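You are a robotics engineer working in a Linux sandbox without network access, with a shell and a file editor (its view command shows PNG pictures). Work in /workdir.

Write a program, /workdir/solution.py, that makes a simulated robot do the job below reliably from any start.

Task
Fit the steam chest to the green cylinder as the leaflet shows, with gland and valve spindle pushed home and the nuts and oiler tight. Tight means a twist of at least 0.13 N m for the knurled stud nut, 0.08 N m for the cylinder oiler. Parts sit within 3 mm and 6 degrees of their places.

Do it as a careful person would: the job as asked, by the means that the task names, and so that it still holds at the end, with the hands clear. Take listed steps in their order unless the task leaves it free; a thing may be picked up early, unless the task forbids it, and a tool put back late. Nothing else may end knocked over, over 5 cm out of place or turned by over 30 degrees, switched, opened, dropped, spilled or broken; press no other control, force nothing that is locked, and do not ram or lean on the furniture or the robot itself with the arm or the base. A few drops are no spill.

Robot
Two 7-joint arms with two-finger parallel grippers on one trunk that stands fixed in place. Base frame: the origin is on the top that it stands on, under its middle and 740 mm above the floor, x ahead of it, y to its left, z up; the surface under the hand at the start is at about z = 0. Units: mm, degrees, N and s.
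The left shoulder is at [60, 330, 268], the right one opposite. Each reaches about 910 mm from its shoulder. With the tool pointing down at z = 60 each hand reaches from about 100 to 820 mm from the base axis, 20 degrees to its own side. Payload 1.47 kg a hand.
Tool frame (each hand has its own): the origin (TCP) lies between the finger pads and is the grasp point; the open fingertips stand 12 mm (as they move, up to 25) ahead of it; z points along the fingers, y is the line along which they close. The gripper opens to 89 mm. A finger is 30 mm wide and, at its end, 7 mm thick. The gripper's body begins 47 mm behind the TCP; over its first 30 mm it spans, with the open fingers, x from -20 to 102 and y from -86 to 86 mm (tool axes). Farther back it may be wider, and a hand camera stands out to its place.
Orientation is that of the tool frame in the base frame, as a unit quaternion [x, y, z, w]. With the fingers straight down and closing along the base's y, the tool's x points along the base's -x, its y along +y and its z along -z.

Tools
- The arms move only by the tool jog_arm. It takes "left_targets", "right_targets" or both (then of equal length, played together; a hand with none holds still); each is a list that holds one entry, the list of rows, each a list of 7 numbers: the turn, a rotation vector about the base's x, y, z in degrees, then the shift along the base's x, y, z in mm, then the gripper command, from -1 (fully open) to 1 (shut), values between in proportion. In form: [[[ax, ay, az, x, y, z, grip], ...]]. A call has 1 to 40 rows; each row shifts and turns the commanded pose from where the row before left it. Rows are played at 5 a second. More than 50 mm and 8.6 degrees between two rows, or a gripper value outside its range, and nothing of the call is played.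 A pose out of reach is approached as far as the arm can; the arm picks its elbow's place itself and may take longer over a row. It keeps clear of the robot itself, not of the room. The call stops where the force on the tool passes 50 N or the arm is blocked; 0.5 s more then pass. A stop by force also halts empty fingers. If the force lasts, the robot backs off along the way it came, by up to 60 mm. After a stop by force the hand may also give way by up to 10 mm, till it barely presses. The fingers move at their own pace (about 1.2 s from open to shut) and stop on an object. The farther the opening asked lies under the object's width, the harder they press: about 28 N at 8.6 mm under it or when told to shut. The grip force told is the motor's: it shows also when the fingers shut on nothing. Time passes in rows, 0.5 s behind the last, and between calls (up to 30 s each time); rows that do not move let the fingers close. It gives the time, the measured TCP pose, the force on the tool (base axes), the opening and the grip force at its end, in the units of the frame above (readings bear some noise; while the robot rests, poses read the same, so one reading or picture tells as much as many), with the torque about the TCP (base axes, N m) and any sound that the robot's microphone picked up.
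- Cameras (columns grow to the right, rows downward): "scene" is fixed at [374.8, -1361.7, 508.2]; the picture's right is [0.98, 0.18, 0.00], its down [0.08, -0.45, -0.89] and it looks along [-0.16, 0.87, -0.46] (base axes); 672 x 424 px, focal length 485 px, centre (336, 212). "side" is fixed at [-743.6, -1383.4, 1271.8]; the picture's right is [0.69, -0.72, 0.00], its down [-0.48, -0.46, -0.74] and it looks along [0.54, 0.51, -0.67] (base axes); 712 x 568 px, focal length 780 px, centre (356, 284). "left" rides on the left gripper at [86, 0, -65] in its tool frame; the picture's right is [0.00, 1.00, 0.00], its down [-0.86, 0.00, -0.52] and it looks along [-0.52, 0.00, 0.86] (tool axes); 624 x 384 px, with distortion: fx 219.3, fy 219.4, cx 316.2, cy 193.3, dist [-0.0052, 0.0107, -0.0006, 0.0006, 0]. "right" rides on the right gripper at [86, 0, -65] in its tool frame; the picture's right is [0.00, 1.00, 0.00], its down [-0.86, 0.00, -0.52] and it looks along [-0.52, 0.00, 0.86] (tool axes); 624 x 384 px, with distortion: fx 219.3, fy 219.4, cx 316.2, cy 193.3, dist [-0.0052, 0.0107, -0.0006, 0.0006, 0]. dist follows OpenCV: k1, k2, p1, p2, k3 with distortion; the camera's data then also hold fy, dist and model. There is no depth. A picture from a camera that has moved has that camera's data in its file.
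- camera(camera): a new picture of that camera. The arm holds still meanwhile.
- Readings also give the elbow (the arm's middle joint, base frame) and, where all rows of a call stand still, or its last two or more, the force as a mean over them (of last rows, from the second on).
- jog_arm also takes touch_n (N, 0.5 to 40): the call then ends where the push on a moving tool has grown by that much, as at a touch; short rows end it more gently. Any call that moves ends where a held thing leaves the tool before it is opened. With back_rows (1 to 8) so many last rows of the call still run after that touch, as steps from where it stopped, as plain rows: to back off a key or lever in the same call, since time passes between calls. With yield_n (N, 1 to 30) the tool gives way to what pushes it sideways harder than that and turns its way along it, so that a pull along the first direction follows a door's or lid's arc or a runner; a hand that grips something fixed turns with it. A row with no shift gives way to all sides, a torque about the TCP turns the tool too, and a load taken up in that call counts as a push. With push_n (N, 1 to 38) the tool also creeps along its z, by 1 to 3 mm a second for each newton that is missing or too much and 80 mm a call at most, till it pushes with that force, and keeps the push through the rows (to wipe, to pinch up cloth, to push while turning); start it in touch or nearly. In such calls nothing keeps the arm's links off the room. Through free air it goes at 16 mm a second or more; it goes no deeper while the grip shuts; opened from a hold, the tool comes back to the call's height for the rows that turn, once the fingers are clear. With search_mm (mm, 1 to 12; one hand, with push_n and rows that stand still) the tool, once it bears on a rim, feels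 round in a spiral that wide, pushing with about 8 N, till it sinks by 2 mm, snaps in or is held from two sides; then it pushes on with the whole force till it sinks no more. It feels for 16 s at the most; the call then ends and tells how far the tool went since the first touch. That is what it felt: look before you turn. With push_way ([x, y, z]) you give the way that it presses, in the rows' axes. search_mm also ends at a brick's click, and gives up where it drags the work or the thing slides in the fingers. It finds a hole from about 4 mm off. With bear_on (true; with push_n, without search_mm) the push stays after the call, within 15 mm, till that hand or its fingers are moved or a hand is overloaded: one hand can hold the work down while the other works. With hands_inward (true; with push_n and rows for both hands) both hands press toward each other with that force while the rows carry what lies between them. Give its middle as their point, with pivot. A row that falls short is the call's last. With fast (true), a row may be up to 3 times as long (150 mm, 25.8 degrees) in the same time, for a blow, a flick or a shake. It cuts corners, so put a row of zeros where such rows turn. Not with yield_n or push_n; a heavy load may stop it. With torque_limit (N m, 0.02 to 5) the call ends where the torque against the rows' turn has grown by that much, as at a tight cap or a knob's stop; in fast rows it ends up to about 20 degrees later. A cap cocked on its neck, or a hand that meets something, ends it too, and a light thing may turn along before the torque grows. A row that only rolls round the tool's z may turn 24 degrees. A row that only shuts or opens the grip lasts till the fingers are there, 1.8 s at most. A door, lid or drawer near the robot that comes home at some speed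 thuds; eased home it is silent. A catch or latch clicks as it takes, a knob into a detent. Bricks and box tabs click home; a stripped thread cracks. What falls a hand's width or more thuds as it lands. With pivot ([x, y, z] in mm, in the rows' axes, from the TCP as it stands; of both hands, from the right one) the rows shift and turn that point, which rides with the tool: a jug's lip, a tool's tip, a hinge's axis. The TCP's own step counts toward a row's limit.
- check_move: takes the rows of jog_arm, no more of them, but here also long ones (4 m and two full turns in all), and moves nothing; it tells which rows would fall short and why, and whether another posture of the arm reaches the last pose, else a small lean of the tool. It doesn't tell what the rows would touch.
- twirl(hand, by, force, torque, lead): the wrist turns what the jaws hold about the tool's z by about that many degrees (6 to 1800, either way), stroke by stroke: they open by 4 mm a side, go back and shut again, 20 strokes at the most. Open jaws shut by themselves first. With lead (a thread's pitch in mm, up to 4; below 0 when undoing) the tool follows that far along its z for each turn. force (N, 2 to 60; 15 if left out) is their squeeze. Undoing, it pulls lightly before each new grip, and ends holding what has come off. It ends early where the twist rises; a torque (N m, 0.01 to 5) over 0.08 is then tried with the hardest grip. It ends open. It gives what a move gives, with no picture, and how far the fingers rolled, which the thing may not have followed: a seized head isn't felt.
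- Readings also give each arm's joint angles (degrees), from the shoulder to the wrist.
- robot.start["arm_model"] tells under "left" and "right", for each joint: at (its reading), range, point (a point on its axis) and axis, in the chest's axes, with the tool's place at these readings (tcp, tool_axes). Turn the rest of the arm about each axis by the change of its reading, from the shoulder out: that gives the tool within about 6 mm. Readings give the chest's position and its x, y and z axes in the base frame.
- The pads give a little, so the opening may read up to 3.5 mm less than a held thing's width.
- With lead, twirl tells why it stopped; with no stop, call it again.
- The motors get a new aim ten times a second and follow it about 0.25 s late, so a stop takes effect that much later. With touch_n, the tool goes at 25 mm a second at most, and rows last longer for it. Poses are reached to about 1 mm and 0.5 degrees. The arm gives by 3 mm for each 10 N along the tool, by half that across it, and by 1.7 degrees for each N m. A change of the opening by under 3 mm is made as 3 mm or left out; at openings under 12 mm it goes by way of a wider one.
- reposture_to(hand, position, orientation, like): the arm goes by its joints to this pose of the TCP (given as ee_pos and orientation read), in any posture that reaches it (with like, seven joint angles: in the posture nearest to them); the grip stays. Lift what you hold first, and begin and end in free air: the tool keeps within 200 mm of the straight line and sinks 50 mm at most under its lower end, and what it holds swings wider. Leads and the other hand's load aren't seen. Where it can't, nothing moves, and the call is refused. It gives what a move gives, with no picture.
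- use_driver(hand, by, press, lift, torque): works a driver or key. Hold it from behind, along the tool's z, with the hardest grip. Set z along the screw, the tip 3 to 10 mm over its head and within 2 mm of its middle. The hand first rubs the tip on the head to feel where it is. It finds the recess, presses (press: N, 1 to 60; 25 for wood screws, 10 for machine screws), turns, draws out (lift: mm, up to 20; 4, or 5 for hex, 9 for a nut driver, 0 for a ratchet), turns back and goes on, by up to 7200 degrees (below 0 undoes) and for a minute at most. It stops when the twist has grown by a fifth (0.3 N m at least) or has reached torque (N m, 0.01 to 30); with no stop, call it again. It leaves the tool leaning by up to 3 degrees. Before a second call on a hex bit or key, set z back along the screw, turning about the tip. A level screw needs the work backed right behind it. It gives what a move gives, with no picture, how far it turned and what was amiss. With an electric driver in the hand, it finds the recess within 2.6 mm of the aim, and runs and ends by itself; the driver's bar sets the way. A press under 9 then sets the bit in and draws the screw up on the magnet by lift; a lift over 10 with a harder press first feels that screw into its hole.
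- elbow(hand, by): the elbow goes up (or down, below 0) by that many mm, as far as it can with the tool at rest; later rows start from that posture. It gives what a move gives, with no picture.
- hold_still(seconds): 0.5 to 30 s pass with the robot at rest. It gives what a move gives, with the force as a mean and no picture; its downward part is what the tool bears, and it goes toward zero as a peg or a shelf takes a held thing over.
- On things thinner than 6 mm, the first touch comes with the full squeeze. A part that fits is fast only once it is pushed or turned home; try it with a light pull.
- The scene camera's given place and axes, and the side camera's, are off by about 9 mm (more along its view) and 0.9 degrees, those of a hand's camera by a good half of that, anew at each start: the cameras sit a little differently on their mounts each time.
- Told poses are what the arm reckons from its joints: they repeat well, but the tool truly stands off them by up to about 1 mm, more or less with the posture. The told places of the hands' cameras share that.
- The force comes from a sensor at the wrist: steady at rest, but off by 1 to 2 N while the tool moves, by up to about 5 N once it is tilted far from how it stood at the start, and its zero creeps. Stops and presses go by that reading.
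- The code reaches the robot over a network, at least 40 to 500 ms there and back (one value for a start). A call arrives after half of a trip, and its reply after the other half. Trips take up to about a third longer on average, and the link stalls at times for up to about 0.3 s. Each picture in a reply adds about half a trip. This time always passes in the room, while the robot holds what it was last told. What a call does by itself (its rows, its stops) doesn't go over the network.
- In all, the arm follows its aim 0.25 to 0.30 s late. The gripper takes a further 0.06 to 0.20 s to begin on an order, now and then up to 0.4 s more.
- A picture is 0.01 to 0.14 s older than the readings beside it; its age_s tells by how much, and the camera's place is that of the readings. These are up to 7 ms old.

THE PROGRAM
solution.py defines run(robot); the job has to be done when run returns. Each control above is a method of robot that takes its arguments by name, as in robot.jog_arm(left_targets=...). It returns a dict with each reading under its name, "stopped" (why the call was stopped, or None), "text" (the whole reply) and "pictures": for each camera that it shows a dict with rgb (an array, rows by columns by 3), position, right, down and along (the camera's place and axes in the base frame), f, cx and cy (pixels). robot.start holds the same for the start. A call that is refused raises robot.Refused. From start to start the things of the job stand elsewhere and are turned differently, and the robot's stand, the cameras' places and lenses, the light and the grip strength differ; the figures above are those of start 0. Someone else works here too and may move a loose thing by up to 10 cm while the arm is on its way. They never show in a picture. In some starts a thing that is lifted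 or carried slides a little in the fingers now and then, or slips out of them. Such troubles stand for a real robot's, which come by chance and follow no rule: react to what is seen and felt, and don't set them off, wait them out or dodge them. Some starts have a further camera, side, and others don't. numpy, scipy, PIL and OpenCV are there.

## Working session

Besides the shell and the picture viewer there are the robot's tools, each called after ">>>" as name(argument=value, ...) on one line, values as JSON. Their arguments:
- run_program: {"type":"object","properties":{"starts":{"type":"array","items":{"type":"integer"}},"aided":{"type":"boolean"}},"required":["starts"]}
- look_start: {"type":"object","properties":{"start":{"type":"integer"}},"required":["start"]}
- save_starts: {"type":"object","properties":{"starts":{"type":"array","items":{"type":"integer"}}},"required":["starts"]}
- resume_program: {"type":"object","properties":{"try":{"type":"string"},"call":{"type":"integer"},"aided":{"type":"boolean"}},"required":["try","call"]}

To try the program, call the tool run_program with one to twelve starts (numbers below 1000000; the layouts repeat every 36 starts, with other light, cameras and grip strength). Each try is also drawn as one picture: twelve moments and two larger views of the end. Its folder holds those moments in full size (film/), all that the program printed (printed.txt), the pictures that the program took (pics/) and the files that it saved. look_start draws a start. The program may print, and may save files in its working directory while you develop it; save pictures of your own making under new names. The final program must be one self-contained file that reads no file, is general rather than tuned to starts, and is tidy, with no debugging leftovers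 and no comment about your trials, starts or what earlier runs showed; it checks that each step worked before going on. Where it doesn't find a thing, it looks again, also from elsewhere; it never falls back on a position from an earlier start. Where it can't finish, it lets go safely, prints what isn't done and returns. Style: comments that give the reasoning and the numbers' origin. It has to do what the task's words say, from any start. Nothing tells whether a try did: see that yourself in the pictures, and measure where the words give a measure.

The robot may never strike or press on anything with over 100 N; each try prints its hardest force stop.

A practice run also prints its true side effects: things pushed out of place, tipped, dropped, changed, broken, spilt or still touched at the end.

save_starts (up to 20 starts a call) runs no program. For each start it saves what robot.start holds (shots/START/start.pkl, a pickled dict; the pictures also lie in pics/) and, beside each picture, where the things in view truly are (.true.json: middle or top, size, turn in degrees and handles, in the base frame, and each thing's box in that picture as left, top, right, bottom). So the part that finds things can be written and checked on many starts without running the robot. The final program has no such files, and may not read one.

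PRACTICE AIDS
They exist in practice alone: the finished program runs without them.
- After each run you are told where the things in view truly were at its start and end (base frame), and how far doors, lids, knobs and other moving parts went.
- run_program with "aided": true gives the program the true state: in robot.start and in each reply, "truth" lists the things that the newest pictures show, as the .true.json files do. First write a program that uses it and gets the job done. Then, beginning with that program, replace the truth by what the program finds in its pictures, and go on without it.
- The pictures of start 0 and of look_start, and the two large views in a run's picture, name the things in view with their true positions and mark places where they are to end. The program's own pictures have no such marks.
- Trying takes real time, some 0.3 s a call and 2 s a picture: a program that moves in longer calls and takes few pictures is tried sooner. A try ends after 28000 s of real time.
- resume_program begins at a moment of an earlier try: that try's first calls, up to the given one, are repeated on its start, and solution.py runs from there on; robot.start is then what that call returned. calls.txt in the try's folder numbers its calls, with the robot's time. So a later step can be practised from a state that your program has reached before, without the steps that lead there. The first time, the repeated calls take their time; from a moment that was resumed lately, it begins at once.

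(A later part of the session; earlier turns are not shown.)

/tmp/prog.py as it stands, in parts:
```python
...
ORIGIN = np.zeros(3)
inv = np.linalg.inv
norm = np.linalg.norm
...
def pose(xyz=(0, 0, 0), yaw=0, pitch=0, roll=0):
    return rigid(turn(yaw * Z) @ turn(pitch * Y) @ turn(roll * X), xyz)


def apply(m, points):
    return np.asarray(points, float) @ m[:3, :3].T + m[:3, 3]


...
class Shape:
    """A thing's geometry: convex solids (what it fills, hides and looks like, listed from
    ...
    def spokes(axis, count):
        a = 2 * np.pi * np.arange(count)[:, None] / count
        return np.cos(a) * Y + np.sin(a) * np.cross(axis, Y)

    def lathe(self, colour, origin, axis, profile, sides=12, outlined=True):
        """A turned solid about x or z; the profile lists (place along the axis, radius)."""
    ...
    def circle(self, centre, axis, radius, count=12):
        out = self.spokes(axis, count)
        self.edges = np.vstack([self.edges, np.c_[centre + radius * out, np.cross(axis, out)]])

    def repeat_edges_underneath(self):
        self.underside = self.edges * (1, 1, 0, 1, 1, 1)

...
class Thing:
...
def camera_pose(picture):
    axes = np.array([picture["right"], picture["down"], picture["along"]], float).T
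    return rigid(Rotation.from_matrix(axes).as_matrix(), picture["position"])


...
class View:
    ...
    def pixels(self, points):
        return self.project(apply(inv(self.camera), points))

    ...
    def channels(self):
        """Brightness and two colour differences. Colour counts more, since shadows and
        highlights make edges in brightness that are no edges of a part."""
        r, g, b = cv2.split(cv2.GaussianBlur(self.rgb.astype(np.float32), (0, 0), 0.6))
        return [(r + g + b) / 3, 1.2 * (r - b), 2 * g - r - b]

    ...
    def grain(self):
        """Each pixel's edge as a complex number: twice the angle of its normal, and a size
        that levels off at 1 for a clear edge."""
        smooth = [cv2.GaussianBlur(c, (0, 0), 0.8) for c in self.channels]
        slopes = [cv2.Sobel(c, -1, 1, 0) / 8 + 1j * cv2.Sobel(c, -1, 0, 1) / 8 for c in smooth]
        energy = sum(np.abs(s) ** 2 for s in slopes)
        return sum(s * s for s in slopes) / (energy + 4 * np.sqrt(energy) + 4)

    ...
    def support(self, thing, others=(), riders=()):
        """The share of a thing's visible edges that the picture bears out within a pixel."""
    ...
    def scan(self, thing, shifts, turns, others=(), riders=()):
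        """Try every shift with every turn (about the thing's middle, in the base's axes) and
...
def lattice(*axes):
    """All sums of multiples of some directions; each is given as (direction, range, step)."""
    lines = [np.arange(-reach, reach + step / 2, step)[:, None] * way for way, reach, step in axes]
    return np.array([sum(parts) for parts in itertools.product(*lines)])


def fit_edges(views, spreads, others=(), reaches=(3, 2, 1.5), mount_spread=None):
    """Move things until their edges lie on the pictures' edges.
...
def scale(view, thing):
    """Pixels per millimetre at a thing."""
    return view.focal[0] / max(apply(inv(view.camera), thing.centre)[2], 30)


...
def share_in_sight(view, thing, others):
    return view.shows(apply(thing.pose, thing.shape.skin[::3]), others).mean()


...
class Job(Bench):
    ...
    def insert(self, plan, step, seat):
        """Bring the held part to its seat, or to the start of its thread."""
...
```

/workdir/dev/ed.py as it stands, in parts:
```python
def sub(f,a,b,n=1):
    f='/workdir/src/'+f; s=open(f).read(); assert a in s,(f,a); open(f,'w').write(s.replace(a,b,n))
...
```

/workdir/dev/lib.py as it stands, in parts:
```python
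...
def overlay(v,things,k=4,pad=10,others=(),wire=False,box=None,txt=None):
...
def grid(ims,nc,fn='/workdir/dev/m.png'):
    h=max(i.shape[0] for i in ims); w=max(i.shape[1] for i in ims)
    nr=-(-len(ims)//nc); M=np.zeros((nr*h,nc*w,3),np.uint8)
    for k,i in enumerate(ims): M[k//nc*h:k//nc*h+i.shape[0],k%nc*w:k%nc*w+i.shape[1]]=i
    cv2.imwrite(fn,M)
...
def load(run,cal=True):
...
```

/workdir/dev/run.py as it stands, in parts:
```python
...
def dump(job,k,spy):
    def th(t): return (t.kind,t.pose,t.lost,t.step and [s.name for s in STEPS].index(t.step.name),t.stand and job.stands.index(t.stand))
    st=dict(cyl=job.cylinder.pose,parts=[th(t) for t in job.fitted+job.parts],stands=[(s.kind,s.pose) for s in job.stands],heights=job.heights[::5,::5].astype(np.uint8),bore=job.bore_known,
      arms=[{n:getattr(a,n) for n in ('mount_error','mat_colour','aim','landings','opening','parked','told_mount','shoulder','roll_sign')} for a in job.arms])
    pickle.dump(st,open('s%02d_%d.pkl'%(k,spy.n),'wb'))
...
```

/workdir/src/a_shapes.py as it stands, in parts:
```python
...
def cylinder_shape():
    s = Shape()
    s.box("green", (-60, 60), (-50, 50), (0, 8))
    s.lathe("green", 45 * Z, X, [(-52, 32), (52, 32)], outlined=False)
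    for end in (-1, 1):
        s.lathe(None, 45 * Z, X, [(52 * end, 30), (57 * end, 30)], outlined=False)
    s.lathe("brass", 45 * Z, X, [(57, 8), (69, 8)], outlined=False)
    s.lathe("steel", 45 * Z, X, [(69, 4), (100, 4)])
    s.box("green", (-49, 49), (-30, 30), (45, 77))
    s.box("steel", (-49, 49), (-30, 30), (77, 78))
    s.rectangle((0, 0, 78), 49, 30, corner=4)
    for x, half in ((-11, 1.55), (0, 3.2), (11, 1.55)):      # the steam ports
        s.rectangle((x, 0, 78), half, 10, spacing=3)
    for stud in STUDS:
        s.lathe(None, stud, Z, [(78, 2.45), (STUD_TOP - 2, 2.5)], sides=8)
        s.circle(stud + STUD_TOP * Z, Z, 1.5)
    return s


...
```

View /workdir/dev/m.png

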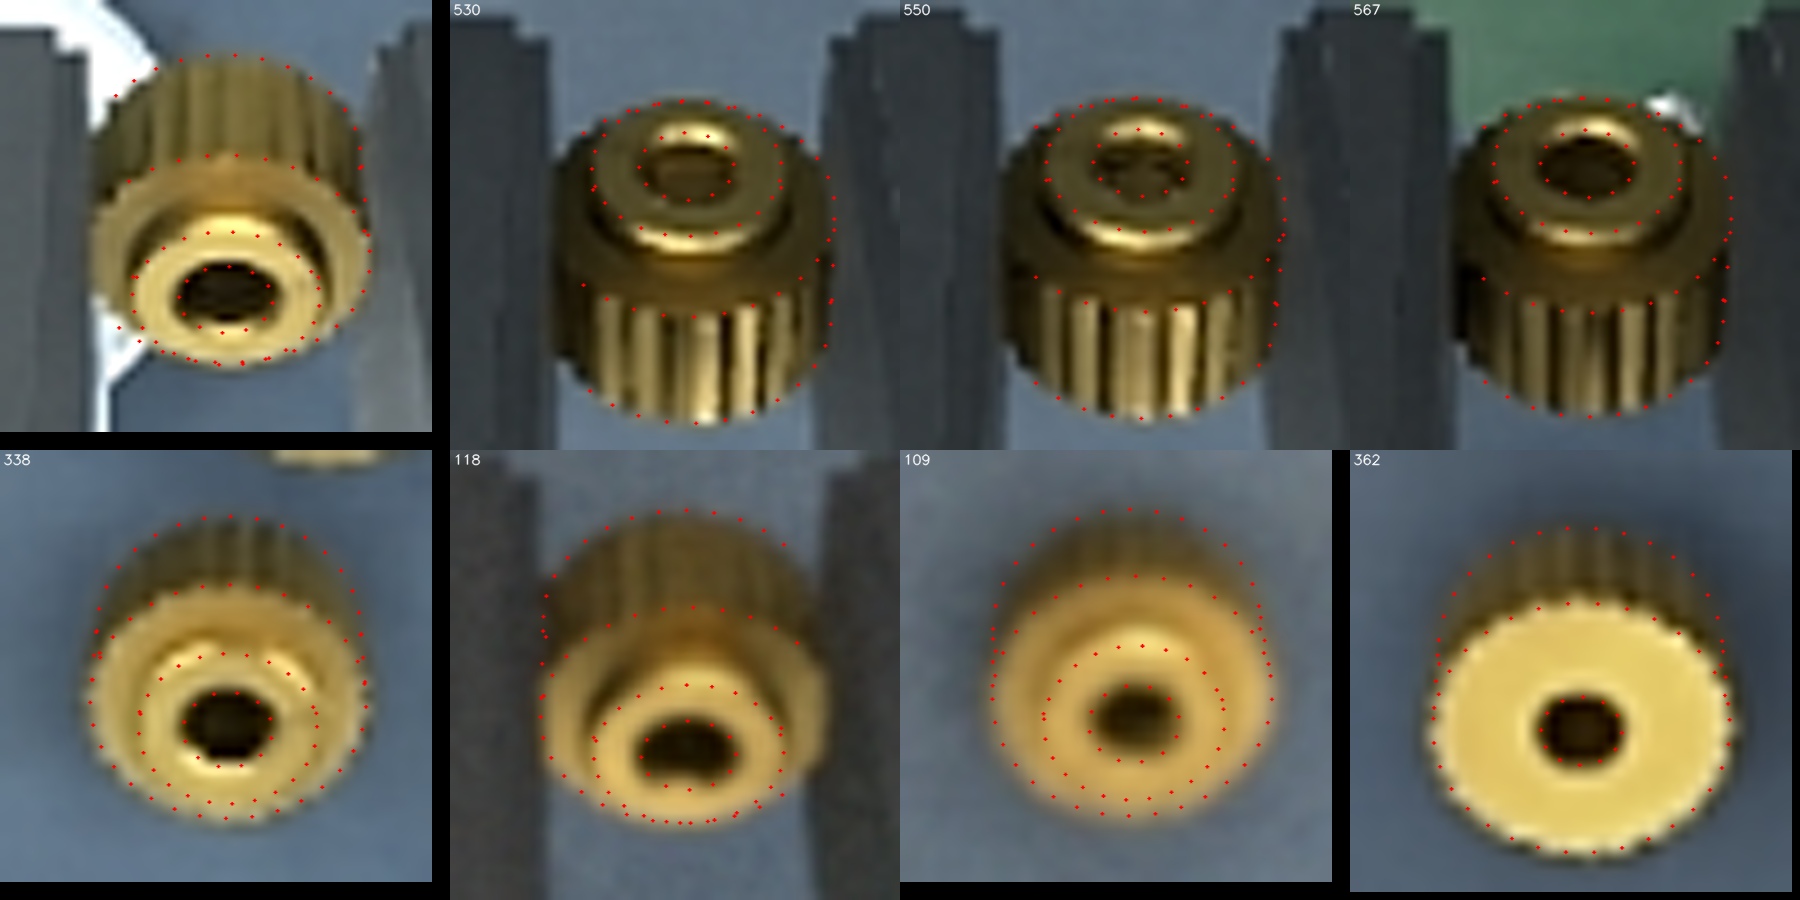

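```bash
cd /workdir; cp -r src /tmp/src_060b; cat dev/ed.py; python - <<'E'
import sys; sys.path.insert(0,'dev')
from ed import *
sub(A,'''    s = Shape()
    s.lathe("brass", ORIGIN, Z, [(0, 8.8), (12, 8.8)], sides=16)
    s.circle(12 * Z, Z, 8.8, 32)
    s.circle(12 * Z, Z, 2.4, 12)
    s.repeat_edges_underneath()
    return s
''','''    """The collar goes down on the cover."""
    s = Shape()
    s.lathe("brass", ORIGIN, Z, [(0, 5.7), (3, 5.7)])
    s.lathe("brass", ORIGIN, Z, [(3, 8.8), (12, 8.8)], sides=16)
    for z, radius, count in ((0, 2.8, 16), (0, 5.7, 20), (3, 8.8, 32), (12, 8.8, 32), (12, 2.4, 16)):
        s.circle(z * Z, Z, radius, count)
    return s
''')
E
cat > /tmp/c5.py <<'E'
import sys; sys.path.insert(0,'/tmp'); from t7 import *
from multiprocessing import Pool
def rough(v,p):
    pts=apply(p.pose,np.vstack([12*Z+r*Shape.spokes(Z,24) for r in (5,5.7,6.4)]))
    px=v.pixels(pts); c,r=np.clip(px.round().astype(int),0,v.size-1).T
    b=v.channels[0][r,c]
    return np.abs(v.grain[r,c]).mean(), b.std()/b.mean(), np.median(np.abs(v.grain[r,c]))
def one(f):
    d=pickle.load(open(f,'rb')); out=[]
    if not d['truth'] or 'things' not in d: return out
    tool=camera_pose(d['picture'])@inv(d['told_mount'])
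    ts=[t for t in d['truth'] if 'nut' in t['name'] and norm(t['centre']-tool[:3,3])<110]
    if not ts: return out
    v,j=gv(f.split('/')[1],int(f[-8:-4]))
    for t in ts:
        held=norm(t['centre']-tool[:3,3])<35
        if t['centre'][2]>15 and not held: continue
        p=Thing('nut',pose(t['centre'])@pose(-6*Z))
        if share_in_sight(v,p,[])<.8: continue
        v.scan(p,lattice((X,5,.4),(Y,5,.4)),[ORIGIN]); fit_edges([v],{p:[1,1,.5,.5,.5,.5]})
        out.append((f[5:],held,t['tilt'],scale(v,p),v.support(p),*rough(v,p)))
    return out
R=sum(Pool(8).map(one,sorted(glob.glob('runs/0[456]*/v*.pkl')),chunksize=20),[])
pickle.dump(R,open('/tmp/c5.pkl','wb'))
for held in (True,False):
    u=np.array([r[3:] for r in R if r[1]==held and r[2]<5]); print(held,len(u)); print(np.percentile(u,[0,5,50,95,99,100],axis=0))
    for r in R:
        if r[1]==held and r[2]>=5: print(r[0],r[2],np.array(r[3:]))
E
nproc; time python /tmp/c5.py
```

```text
def sub(f,a,b,n=1):
    f='/workdir/src/'+f; s=open(f).read(); assert a in s,(f,a); open(f,'w').write(s.replace(a,b,n))
def between(f,a,b,new):
    f='/workdir/src/'+f; s=open(f).read(); i=s.index(a); j=s.index(b,i) if b else len(s); open(f,'w').write(s[:i]+new+s[j:])
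A,B,C,D,E,F,G='a_shapes.py b_edges.py c_find.py d_motion.py e_plan.py f_job.py g_steps.py'.split()
2
True 133
[[1.6  0.72 0.13 0.01 0.11]
 [1.67 0.8  0.24 0.02 0.17]
 [1.86 0.95 0.38 0.07 0.38]
 [2.37 1.   0.55 0.15 0.59]
 [2.74 1.   0.64 0.23 0.71]
 [2.79 1.   0.72 0.29 0.78]]
054_start34/v0091.pkl 169 [1.96 0.3  0.68 0.38 0.72]
054_start34/v0118.pkl 180 [1.82 0.59 0.72 0.34 0.76]
060_start1092/v0347.pkl 178 [1.8  0.68 0.74 0.36 0.78]
060_start1092/v0415.pkl 90 [1.82 0.51 0.64 0.52 0.77]
060_start1092/v0432.pkl 90 [1.83 0.57 0.53 0.53 0.54]
060_start1092/v0449.pkl 90 [1.83 0.52 0.62 0.54 0.76]
060_start1092/v0466.pkl 90 [1.83 0.53 0.53 0.5  0.52]
060_start1092/v0483.pkl 90 [1.84 0.52 0.61 0.55 0.72]
060_start1092/v0500.pkl 90 [1.84 0.53 0.52 0.44 0.57]
060_start1092/v0530.pkl 90 [1.83 0.57 0.66 0.46 0.7 ]
060_start1092/v0550.pkl 90 [1.82 0.57 0.68 0.46 0.71]
060_start1092/v0567.pkl 90 [1.81 0.59 0.59 0.44 0.6 ]
False 194
[[1.05 0.12 0.08 0.   0.07]
 [1.12 0.82 0.18 0.01 0.14]
 [1.33 0.93 0.41 0.03 0.41]
 [2.   1.   0.57 0.05 0.62]
 [2.88 1.   0.59 0.07 0.66]
 [3.2  1.   0.6  0.1  0.66]]
043_start8/v0122.pkl 13 [1.4  0.31 0.43 0.12 0.38]
043_start8/v0131.pkl 13 [1.16 0.29 0.39 0.06 0.44]
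054_start34/v0073.pkl 180 [1.11 0.5  0.74 0.11 0.76]
054_start34/v0079.pkl 180 [1.11 0.82 0.57 0.13 0.58]
054_start34/v0082.pkl 180 [1.53 0.73 0.6  0.23 0.62]
054_start34/v0100.pkl 180 [1.05 0.72 0.62 0.19 0.65]
054_start34/v0103.pkl 180 [1.06 0.85 0.68 0.1  0.73]
054_start34/v0106.pkl 180 [1.05 0.78 0.7  0.13 0.73]
054_start34/v0109.pkl 180 [1.31 0.85 0.65 0.11 0.7 ]
060_start1092/v0300.pkl 180 [1.09 0.81 0.69 0.16 0.7 ]
060_start1092/v0306.pkl 180 [1.11 0.88 0.65 0.14 0.66]
060_start1092/v0313.pkl 180 [1.29 0.89 0.66 0.16 0.7 ]
060_start1092/v0338.pkl 180 [1.29 0.89 0.64 0.14 0.67]
060_start1092/v0396.pkl 90 [1.09 0.4  0.72 0.15 0.81]
060_start1092/v0399.pkl 90 [1.08 0.26 0.77 0.18 0.87]
060_start1092/v0402.pkl 90 [1.09 0.67 0.69 0.28 0.73]
060_start1092/v0406.pkl 90 [1.31 0.58 0.59 0.34 0.59]
060_start1092/v0423.pkl 90 [1.32 0.62 0.67 0.43 0.7 ]
060_start1092/v0440.pkl 90 [1.32 0.61 0.71 0.36 0.73]
060_start1092/v0457.pkl 90 [1.32 0.58 0.67 0.42 0.72]
060_start1092/v0474.pkl 90 [1.32 0.56 0.62 0.38 0.68]
060_start1092/v0491.pkl 90 [1.32 0.58 0.68 0.45 0.68]
060_start1092/v0508.pkl 90 [1.05 0.33 0.72 0.21 0.81]
060_start1092/v0511.pkl 90 [1.05 0.74 0.71 0.29 0.76]
060_start1092/v0514.pkl 90 [1.06 0.64 0.74 0.35 0.76]
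060_start1092/v0521.pkl 90 [1.31 0.6  0.72 0.27 0.74]
060_start1092/v0538.pkl 90 [1.32 0.6  0.69 0.29 0.72]
060_start1092/v0541.pkl 90 [1.31 0.65 0.67 0.29 0.69]
060_start1092/v0558.pkl 90 [1.32 0.62 0.66 0.3  0.73]
real	0m10.416s
user	0m15.879s
sys	0m4.009s
```

```bash
cd /workdir; cat > /tmp/c6.py <<'E'
import sys; sys.path.insert(0,'/tmp'); from t7 import *
R=pickle.load(open('/tmp/c5.pkl','rb')); ims=[]
for held,n in((True,10),(False,5)):
  for r in sorted([r for r in R if r[1]==held and r[2]<5],key=lambda r:-r[6])[:n]:
    v,j=gv(r[0].split('/')[0],int(r[0][-8:-4]))
    t=min([t for t in v.d['truth'] if 'nut' in t['name']],key=lambda t:norm(t['centre']-v.tool[:3,3]))
    p=Thing('nut',pose(t['centre'])@pose(-6*Z)); v.scan(p,lattice((X,5,.4),(Y,5,.4)),[ORIGIN]); fit_edges([v],{p:[1,1,.5,.5,.5,.5]})
    c=v.pixels(p.centre).astype(int); k=int(14*scale(v,p))
    ims.append(overlay(v,[p],k=int(150/k),box=np.r_[c-k,c+k],txt=r[0][:-4]+' %.2f'%r[6]))
grid(ims,5)
E
python /tmp/c6.py
```

```text
(no output)
```

View /workdir/dev/m.png

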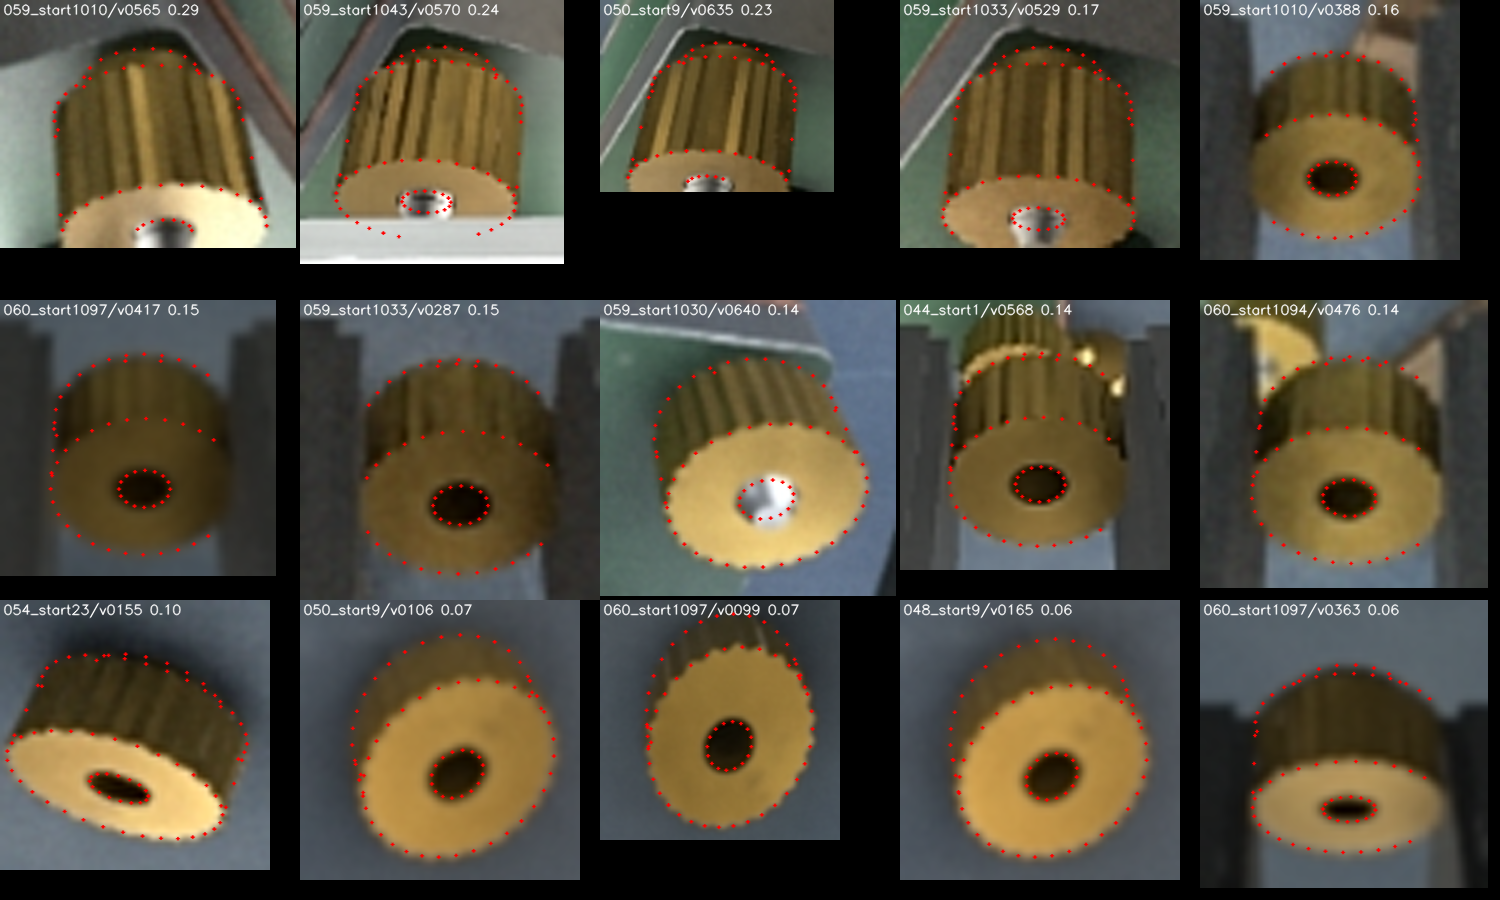

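```bash
cd /workdir; python - <<'E'
s=open('/tmp/c5.py').read()
s=s.replace('''    return np.abs(v.grain[r,c]).mean(), b.std()/b.mean(), np.median(np.abs(v.grain[r,c]))''','''    A=np.c_[px,np.ones(len(px))]; res=b-A@np.linalg.lstsq(A,b,rcond=None)[0]
    return res.std()/b.mean(), b.std()/b.mean(), np.abs(res).mean()/b.mean()''').replace("held=norm(t['centre']-tool[:3,3])<35","held=norm(t['centre']-tool[:3,3])<35 and d['holding']=='nut'").replace("<110]","<220]")
open('/tmp/c5.py','w').write(s)
E
python /tmp/c5.py | cut -c1-80 | head -90
```

```text
True 91
[[1.64 0.72 0.02 0.02 0.02]
 [1.66 0.84 0.03 0.04 0.03]
 [1.84 0.98 0.06 0.07 0.05]
 [2.03 1.   0.1  0.14 0.08]
 [2.1  1.   0.1  0.15 0.09]
 [2.17 1.   0.11 0.16 0.09]]
054_start34/v0091.pkl 169 [1.96 0.3  0.35 0.38 0.3 ]
054_start34/v0118.pkl 180 [1.82 0.59 0.23 0.34 0.19]
060_start1092/v0347.pkl 178 [1.8  0.68 0.29 0.36 0.24]
060_start1092/v0415.pkl 90 [1.82 0.51 0.34 0.52 0.28]
060_start1092/v0432.pkl 90 [1.83 0.57 0.41 0.53 0.32]
060_start1092/v0449.pkl 90 [1.83 0.52 0.4  0.54 0.32]
060_start1092/v0466.pkl 90 [1.83 0.53 0.39 0.5  0.31]
060_start1092/v0483.pkl 90 [1.84 0.52 0.38 0.55 0.31]
060_start1092/v0500.pkl 90 [1.84 0.53 0.32 0.44 0.24]
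060_start1092/v0530.pkl 90 [1.83 0.57 0.41 0.46 0.32]
060_start1092/v0550.pkl 90 [1.82 0.57 0.41 0.46 0.32]
060_start1092/v0567.pkl 90 [1.81 0.59 0.41 0.44 0.31]
False 2194
[[0.68 0.   0.   0.   0.  ]
 [0.75 0.46 0.01 0.01 0.  ]
 [0.99 0.9  0.01 0.02 0.01]
 [1.59 1.   0.07 0.08 0.05]
 [1.95 1.   0.31 0.36 0.25]
 [3.2  1.   0.49 0.58 0.43]]
043_start8/v0122.pkl 13 [1.4  0.31 0.07 0.12 0.05]
043_start8/v0125.pkl 13 [0.92 0.49 0.12 0.14 0.08]
043_start8/v0128.pkl 13 [0.95 0.38 0.12 0.13 0.08]
043_start8/v0131.pkl 13 [1.16 0.29 0.04 0.06 0.03]
043_start8/v0157.pkl 13 [0.82 0.64 0.08 0.16 0.06]
043_start8/v0165.pkl 13 [0.79 0.36 0.1  0.15 0.08]
043_start8/v0273.pkl 14 [0.77 0.4  0.09 0.11 0.07]
043_start8/v0276.pkl 14 [0.77 0.35 0.06 0.13 0.05]
043_start8/v0282.pkl 14 [0.87 0.42 0.06 0.12 0.05]
043_start8/v0285.pkl 14 [0.76 0.38 0.06 0.14 0.05]
043_start8/v0291.pkl 14 [0.73 0.38 0.09 0.14 0.08]
043_start8/v0294.pkl 14 [0.69 0.33 0.09 0.11 0.07]
054_start34/v0064.pkl 180 [1.01 0.79 0.08 0.1  0.06]
054_start34/v0067.pkl 180 [1.03 0.74 0.07 0.16 0.05]
054_start34/v0070.pkl 180 [0.84 0.78 0.05 0.13 0.04]
054_start34/v0073.pkl 180 [1.11 0.5  0.09 0.11 0.07]
054_start34/v0076.pkl 180 [0.89 0.86 0.09 0.14 0.07]
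054_start34/v0079.pkl 180 [1.11 0.82 0.04 0.13 0.03]
054_start34/v0082.pkl 180 [1.53 0.73 0.14 0.23 0.1 ]
054_start34/v0100.pkl 180 [1.05 0.72 0.12 0.19 0.1 ]
054_start34/v0103.pkl 180 [1.06 0.85 0.06 0.1  0.04]
054_start34/v0106.pkl 180 [1.05 0.78 0.1  0.13 0.08]
054_start34/v0109.pkl 180 [1.31 0.85 0.08 0.11 0.05]
060_start1092/v0300.pkl 180 [1.09 0.81 0.1  0.16 0.08]
060_start1092/v0303.pkl 180 [1.   0.78 0.17 0.24 0.14]
060_start1092/v0306.pkl 180 [1.11 0.88 0.06 0.14 0.05]
060_start1092/v0313.pkl 180 [1.29 0.89 0.08 0.16 0.07]
060_start1092/v0325.pkl 180 [0.98 0.82 0.16 0.21 0.13]
060_start1092/v0328.pkl 180 [0.99 0.78 0.12 0.2  0.1 ]
060_start1092/v0331.pkl 180 [1.01 0.83 0.09 0.16 0.06]
060_start1092/v0338.pkl 180 [1.29 0.89 0.11 0.14 0.09]
060_start1092/v0380.pkl 90 [0.85 0.66 0.22 0.29 0.18]
060_start1092/v0396.pkl 90 [1.09 0.4  0.11 0.15 0.1 ]
060_start1092/v0399.pkl 90 [1.08 0.26 0.13 0.18 0.11]
060_start1092/v0402.pkl 90 [1.09 0.67 0.16 0.28 0.14]
060_start1092/v0406.pkl 90 [1.31 0.58 0.22 0.34 0.18]
060_start1092/v0423.pkl 90 [1.32 0.62 0.26 0.43 0.22]
060_start1092/v0440.pkl 90 [1.32 0.61 0.23 0.36 0.2 ]
060_start1092/v0457.pkl 90 [1.32 0.58 0.27 0.42 0.23]
060_start1092/v0474.pkl 90 [1.32 0.56 0.23 0.38 0.18]
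060_start1092/v0491.pkl 90 [1.32 0.58 0.26 0.45 0.21]
060_start1092/v0508.pkl 90 [1.05 0.33 0.14 0.21 0.11]
060_start1092/v0511.pkl 90 [1.05 0.74 0.18 0.29 0.14]
060_start1092/v0514.pkl 90 [1.06 0.64 0.22 0.35 0.19]
060_start1092/v0521.pkl 90 [1.31 0.6  0.19 0.27 0.14]
060_start1092/v0538.pkl 90 [1.32 0.6  0.21 0.29 0.17]
060_start1092/v0541.pkl 90 [1.31 0.65 0.22 0.29 0.17]
060_start1092/v0558.pkl 90 [1.32 0.62 0.22 0.3  0.19]
```

```bash
cd /workdir; grep -h "touch_n': 10" runs/0[456]*/log.txt | wc -l; grep "touch_n': 10" runs/0[456]*/log.txt | grep stopped | cut -c1-230; grep -c "passed its limit" runs/0[456]*/log.txt | grep -v ":0"; cat /tmp/a5.py | head -40; cat dev/x14.py; dev/S 060
```

```text
32
runs/045_start12/log.txt:565 1555s jog_a r 18 {'touch_n': 10} [ 245.2 -332.4  107.    89.9  -10.    -0.1] e [ -0.2  -0.3 -53.5] F [1.9, -0.8, -0.1] T [0.21, 0.02, -0.08] w 58.0 J7 128.5 el 440 stopped in row 3 (right hand): the fo
runs/043_start8/log.txt:1
runs/060_start1112/log.txt:5
import sys; sys.path.insert(0,'/tmp')
from t7 import *
import q9
def tryit(run,st,kind,at,step):
    job=state(run,st); log=[]
    for a in job.arms: a.parked=True; a.opening=89; a.reply=pickle.load(open('/workdir/shots/0/start.pkl','rb'))
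    q9.rig(job,log); q9.Bench.shove.__globals__['note']=lambda *a:log.append(str(a[2:]))
    p=[t for t in job.parts if t.kind==kind][0]; p.pose=at; p.lost=False; p.stand=None; t0=time.time()
    try: job.fetch(p,STEPS[step].seats,STEPS[step].twist>0)
    except Setback as e: log.append('FAIL')
    print(run,kind,''.join(log)[:400],'%.0fs'%(time.time()-t0),flush=True)
if __name__=='__main__':
    tryit('053_start21','s05','spindle',pose((277.4,-159.8,17.7),-91,-2.5),4)
    tryit('053_start11','s08','oiler',pose((333,-199.6,33.37),37.8,147),11)
    tryit('053_start11','s08','oiler',pose((333,-260,33.37),-120,147),11)
    tryit('053_start16','s07','cover',pose((371.6,225.4,24.52),17.4,20,180),6)
    tryit('053_start16','s07','cover',pose((411.74,121.22,29),13.83,0,-90),6)
    tryit('053_start16','s07','cover',pose((308.71,181.82,22.99),-149.88,0,146.3),6)
# after the real set-up, only ask check_move; the job is imagined
def _work(job,errors):
    job.set_up(); out=[]
    note('=====',1,'parts %d cyl %s'%(len(job.parts),job.cylinder.pose[:2,3].round()))
    for arm in job.arms: job.park(arm)
    log=[]
    def travel(arm,goal,ground,then=(),berth=0):
        if not arm.holding and arm.width<arm.opening-5: arm.grip(arm.opening)
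        ok=any(arm.can_follow(p+list(then)) for p in arm.routes(goal,ground,berth))
        if not ok: log.append('x')
        return ok
    Arm.travel=travel; Arm.look=lambda arm:None; job.notice=lambda v,p:True; job.bore_known=True; job.use=lambda a:None
    job.lift=lambda a:None
    def grasp(plan,part):
        a=plan.arm; t=part.pose@plan.grip; a.holding,a.in_hand=part,inv(plan.grip); part.stand=None
        log.append('%s%.0f%s/%.0f%s '%(a.side[0],attitude(t)[1],'~'*int(abs(attitude(t)[2])>6),attitude(plan.goal@plan.grip)[1],'w'*int(plan.hold.cost>5)))
    job.grasp=grasp
    def put(arm,goal,berth=0):
        tool=goal@inv(arm.in_hand)
        if not arm.travel(moved(tool,30*Z),job.ground(),[moved(tool,10*Z)],berth): return False
        job.now_lies(arm.holding,goal); arm.holding=None; return True
    job.put_down=put
    _move=Arm.move
    def move(arm,*p,**k):
        if p[0] is arm.aim: return _move(arm,*p,**k)
        log.append('PUSH '); raise Setback('push')
    Arm.move=move
    for k,step in enumerate(STEPS):
        P=job.loose(step.kind); log.clear(); t0=_time.process_time()
        if not P: out.append('MISSING '+step.kind); continue
        part=min(P,key=lambda p:norm(p.centre-job.cylinder.centre)); seat=step.seats[0]; c=part.centre.round()[:2]
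        try:
            plan,seat=job.fetch(part,step.seats,step.twist>0); a=plan.arm
            job.look_at_seat(a,seat,inv(a.in_hand),[job.tool_before(a,step,seat,d) for d in (step.lead,0)])
        except errors as e: log.append('FAIL(%s)'%e)
        for a in job.arms: a.holding=None
        import re; txt=re.sub(r'x{3,}',lambda m:'x%d:'%len(m[0]),''.join(log).strip())
        if not re.fullmatch(r'[lr]-?\d+/-?\d+',txt): out.append('%s%s %s'%(step.kind[:4],c,txt))
        job.parts.remove(part); job.fitted.append(part); part.pose=job.cylinder.pose@seat; part.step=step
    SPY.note('RESULT','; '.join(out)); raise Enough()
Job.work=_work
060_start1081: [2 @235] the valve slipped out of the fingers; [9 @919] the fingers did not get hold of the nut; The steam chest is fitted. 2111 s; real 2834 cpu 147 
060_start1083: The steam chest is fitted. 1888 s; real 2638 cpu 85 
060_start1085: [6 @460] the gasket is not in its place; [6 @534] the gasket is not in its place; [9 @1156] the nut slipped out of the fingers; [9 @1176] the nut is not where it was; [9 @1253] there is no grip from which the nut can be fitted; [9 @1316] the nut is not where it was; [9 @1392] there is no grip from which the nut can be fitted; Not fitted: nut 2, nut 3, nut 4, the oiler. 1161 s; real 1454 cpu 157 
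060_start1088: [2 @242] the valve is not in its place; [2 @288] the valve is not in its place; [10 @1382] the nut is not in its place; The steam chest is fitted. 1900 s; real 2619 cpu 105 
060_start1092: [3 @279] the chest slipped out of the fingers; [8 @581] the nut slipped out of the fingers; [8 @595] the nut slipped out of the fingers; [8 @631] the nut does not get tight; [8 @1465] there is no grip from which the nut can be fitted; [8 @1714] the nut does not get tight; Not fitted: nut 1, nut 2, nut 3, nut 4, the oiler. 2184 s; real 2540 cpu 247 
060_start1094: [7 @534] the cover slipped out of the fingers; [7 @550] the cover slipped out of the fingers; The steam chest is fitted. 2201 s; real 2977 cpu 151 
060_start1097: The steam chest is fitted. 1795 s; real 2398 cpu 118 
060_start1112: [2 @244] the valve is not in its place; [3 @346] the arm fell short of its aim; [3 @518] the hand met something; [3 @526] the hand met something; [3 @531] the hand met something; [3 @545] the hand met something; Not fitted: the chest, the gland, the valve spindle, the second gasket, the cover, nut 1, nut 2, nut 3, nut 4, the oiler. 420 s; real 570 cpu 63 
```

```bash
cd /workdir; awk '/===== 6 the sec/{f=1} /===== 7 the/{f=0} f' runs/060_start1085/log.txt | grep "#\|=====" | cut -c1-200; echo; awk '/===== 2 the/{f=1} /===== 3 the/{f=0} f' runs/060_start1088/log.txt | grep "#\|=====" | cut -c1-200; echo;  awk '/===== 10 nut/{f=1} /===== 11 nut/{f=0} f' runs/060_start1088/log.txt | grep "#\|=====\|twirl" | cut -c1-260
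```

```text
===== 6 the second gasket cpu 49 real 460
   # grasp gasket (array([0., 1., 0.]), 58)  [208.74 299.42  35.33 -83.91 -43.     0.  ] 11.677929151554622
   # assembly [296.83  16.52   0.08 -90.19  -0.    -0.02] 0.73 297
   # slide gasket 23.7 [-0.3   0.1   1.5   0.05  0.01 -0.03]
   # slide gasket 9.4 [-2.   -0.3   0.2   0.04  0.1  -0.05]
   # assembly [296.85  16.29   0.01 -90.16   0.06  -0.01] 0.65 283
   # seated gasket [-0.53  0.86  6.67] 0.11041362670714333 0.91 0.89
   # assembly [296.86  16.16  -0.33 -90.17   0.08  -0.01] 0.77 273
   # seated gasket [-0.57  1.09  7.76] 1.087254535518643 0.86 0.81
   # SETBACK the gasket is not in its place
===== 6 the second gasket cpu 54 real 534
   # assembly [296.65  15.82   0.   -90.43   0.05  -0.06] 0.73 277
   # assembly [296.87  16.44  -0.06 -90.15   0.01   0.01] 0.65 365
   # grasp gasket (array([0., 1., 0.]), 58)  [298.03  17.27 130.67  89.66   0.     1.09] 5.208858942515661
   # slide gasket 7.5 [-0.3   1.    0.4   0.07 -0.06 -0.04]
   # slide gasket 7.5 [-0.3   1.7   1.1  -0.1  -0.08 -0.03]
   # assembly [296.68  16.17  -0.04 -90.31   0.01   0.01] 0.71 265
   # seated gasket [-0.91  0.91  6.99] 0.14750536022293725 0.96 0.9
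   # assembly [296.37  16.22   0.09 -90.46   0.05  -0.06] 0.81 269
   # seated gasket [-0.65  1.26  8.03] 1.4857328960831475 0.79 0.82
   # SETBACK the gasket is not in its place
===== 6 the second gasket cpu 58 real 582
   # assembly [296.61  15.73   0.11 -90.29   0.04  -0.02] 0.75 269
   # assembly [296.73  16.     0.05 -90.14  -0.04   0.01] 0.66 351
   # grasp gasket (array([0., 1., 0.]), 58)  [298.11  16.98 131.35  89.66   0.     1.54] 5.137425307203728
   # slide gasket 8.1 [-0.1   0.4   0.2  -0.04 -0.04 -0.02]
   # slide gasket 2.4 [ 0.7  -0.1  -0.4  -0.11 -0.01  0.  ]
   # assembly [296.46  16.02  -0.1  -90.36   0.    -0.02] 0.76 243
   # seated gasket [-0.63  0.2  -0.13] 0.26262247211831924 0.99 0.9

===== 2 the slide valve cpu 42 real 242
   # grasp valve (array([0., 1., 0.]), 28)  [194.66  43.79  30.77  49.3    0.     0.  ] 0.0
   # assembly [296.62  15.85  -0.65 -90.08   0.01   0.01] 0.81 351
   # assembly [296.86  16.03  -0.11 -90.37  -0.01  -0.  ] 0.73 200
   # slide valve -0.1 [-0.2   0.3   2.    0.02  0.01 -0.01]
   # assembly [296.74  16.02  -0.06 -90.06   0.02   0.05] 0.8 327
   # seated valve [0.43 1.25 0.16] 0.19070882480665244 0.86 0.84
   # assembly [296.38  15.92  -0.27 -90.02  -0.01  -0.03] 0.78 326
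   # seated valve [0.47 1.4  0.  ] 0.16566016730664082 0.98 0.4
   # SETBACK the valve is not in its place
===== 2 the slide valve cpu 47 real 288
   # assembly [296.8   15.88  -0.23 -90.56   0.03  -0.02] 0.71 333
   # assembly [296.74  15.65  -0.33 -89.94   0.01  -0.01] 0.75 328
   # seated valve [ 0.4   1.56 -0.01] 0.19119147853573853 0.96 0.42
   # assembly [296.84  15.81   0.27 -90.25  -0.03   0.  ] 0.75 350
   # seated valve [0.34 1.43 0.03] 0.4052653831569066 0.92 0.41
   # SETBACK the valve is not in its place
===== 2 the slide valve cpu 48 real 293
   # assembly [296.61  16.05   0.02 -90.07   0.01  -0.03] 0.78 333
   # assembly [296.85  15.77   0.1  -90.2   -0.05  -0.04] 0.74 336
   # grasp valve (array([0., 1., 0.]), 28)  [298.22  15.5  109.08  89.52   0.    -0.1 ] 0.0
   # assembly [296.27  15.88  -0.49 -90.09  -0.    -0.  ] 0.76 365
   # assembly [296.82  16.04  -0.18 -90.35  -0.02  -0.02] 0.76 206
   # slide valve 0.6 [-0.2  -0.1   1.4   0.06 -0.01  0.01]
   # assembly [296.74  15.97  -0.36 -90.02   0.03   0.01] 0.75 325
   # seated valve [0.46 0.75 0.17] 0.8228059900132223 0.82 0.8

===== 10 nut 3 cpu 84 real 1382
   # grasp nut (array([-0.17,  0.98,  0.  ]), 17.6)  [411.06 146.5   27.    12.97   0.     0.  ] 0.0
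   # assembly [296.89  15.81   0.81 -90.21   0.02  -0.01] 0.79 366
   # slide nut 12.3 [ 0.1  -0.1   0.5   0.05 -0.01  0.  ]
   # slide nut 4.4 [ 0.3   0.2   0.6   0.   -0.05 -0.01]
443 1166s twirl l  {'by': 1200, 'force': 20, 'torque': 0.14, 'lead': 0.8} [275.5 -24.3 145.4 -31.   -0.8   0.1] e [-0.8 -0.1 -2.9] F [-0.1, 0.1, -0.3] T [0.0, -0.04, 0.01] w 27.5 J7 -153.7 el 564  ['fingers rolled: 1120.0', 'strokes: 7']
444 1226s twirl l  {'by': 1200, 'force': 20, 'torque': 0.14, 'lead': 0.8} [275.4 -24.3 142.7 -31.3  -0.9   0.1] e [-0.1  0.  -2.7] F [-0.1, 0.0, -0.5] T [0.0, -0.03, 0.0] w 27.5 J7 -154.3 el 563  ['fingers rolled: 900.0', 'strokes: 6']
446 1250s twirl l  {'by': 1200, 'force': 20, 'torque': 0.14, 'lead': 0.8} [275.4 -23.8 143.1  41.8  -0.3   0.1] e [-0.9  0.4 -1.3] F [0.0, -0.1, -0.5] T [0.02, -0.02, 0.0] w 27.5 J7 -81.7 el 564 the twist at the wrist rose to the torque asked for ['fingers rol
448 1265s twirl l  {'by': 45, 'force': 20, 'torque': 0.19, 'lead': 0.8} [275.6 -24.  144.3  14.4   0.3  -0.2] e [-0.7  0.2 -0.1] F [0.1, 0.0, -0.4] T [0.01, 0.0, 0.0] w 26.8 J7 -108.5 el 564 the twist at the wrist rose to the torque asked for ['fingers rolled:
449 1277s twirl l  {'by': 45, 'force': 20, 'torque': 0.15, 'lead': 0.8} [275.6 -24.  144.1  12.7   0.3  -0.2] e [ 0.   0.  -0.2] F [0.1, 0.0, -0.4] T [0.0, 0.01, 0.0] w 28.0 J7 -110.1 el 564 the twist at the wrist rose to the torque asked for ['fingers rolled:
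   # assembly [296.82  15.91   0.86 -90.21   0.02  -0.01] 0.78 342
   # seated nut [-0.2  -0.48  2.36] 0.3058885994600187 0.96 0.57
   # assembly [296.44  15.83   1.21 -90.27   0.     0.04] 0.77 322
   # seated nut [-0.16 -1.1   2.55] 0.5510512900303632 0.81 0.45
   # SETBACK the nut is not in its place
===== 10 nut 3 cpu 90 real 1736
   # assembly [296.61  15.94   0.87 -90.39   0.01   0.04] 0.77 325
   # assembly [296.67  15.71   1.19 -90.35   0.     0.02] 0.78 339
   # grasp nut (array([0., 1., 0.]), 17.6)  [273.86 -23.97 147.74   8.74   0.    -0.23] 0.0
470 1361s twirl l  {'by': 1200, 'force': 20, 'torque': 0.14, 'lead': 0.8} [275.4 -24.1 146.3 -43.4   0.4  -0.3] e [ 1.6 -0.2 -1.4] F [-0.1, -0.2, -0.5] T [0.0, -0.02, 0.0] w 26.8 J7 -166.8 el 564  ['fingers rolled: 460.0', 'strokes: 8']
472 1396s twirl l  {'by': 1200, 'force': 20, 'torque': 0.14, 'lead': 0.8} [275.2 -24.  146.2 143.8   0.    0. ] e [ 1.5  0.  -0.1] F [-0.1, -0.2, -0.4] T [0.02, -0.03, 0.0] w 28.0 J7 20.2 el 564 the twist at the wrist rose to the torque asked for ['fingers rol
474 1403s twirl l  {'by': 45, 'force': 20, 'torque': 0.19, 'lead': 0.8} [274.1 -22.6 145.9  98.8   0.2  -0. ] e [ 0.4  1.4 -0.3] F [-0.1, -0.2, -0.4] T [0.03, -0.04, -0.01] w 28.0 J7 -24.7 el 564  ['fingers rolled: 45.0', 'strokes: 1']
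476 1416s twirl l  {'by': 45, 'force': 20, 'torque': 0.15, 'lead': 0.8} [275.3 -24.1 145.7  95.9   0.1  -0.1] e [ 1.6 -0.1 -0.2] F [-0.1, -0.3, -0.5] T [0.03, -0.02, 0.01] w 28.0 J7 -27.4 el 564 the twist at the wrist rose to the torque asked for ['fingers rol
   # assembly [297.15  15.76   0.85 -90.3   -0.01  -0.01] 0.81 337
   # seated nut [-0.37 -0.12  0.71] 0.2603552940788665 0.98 0.55
```

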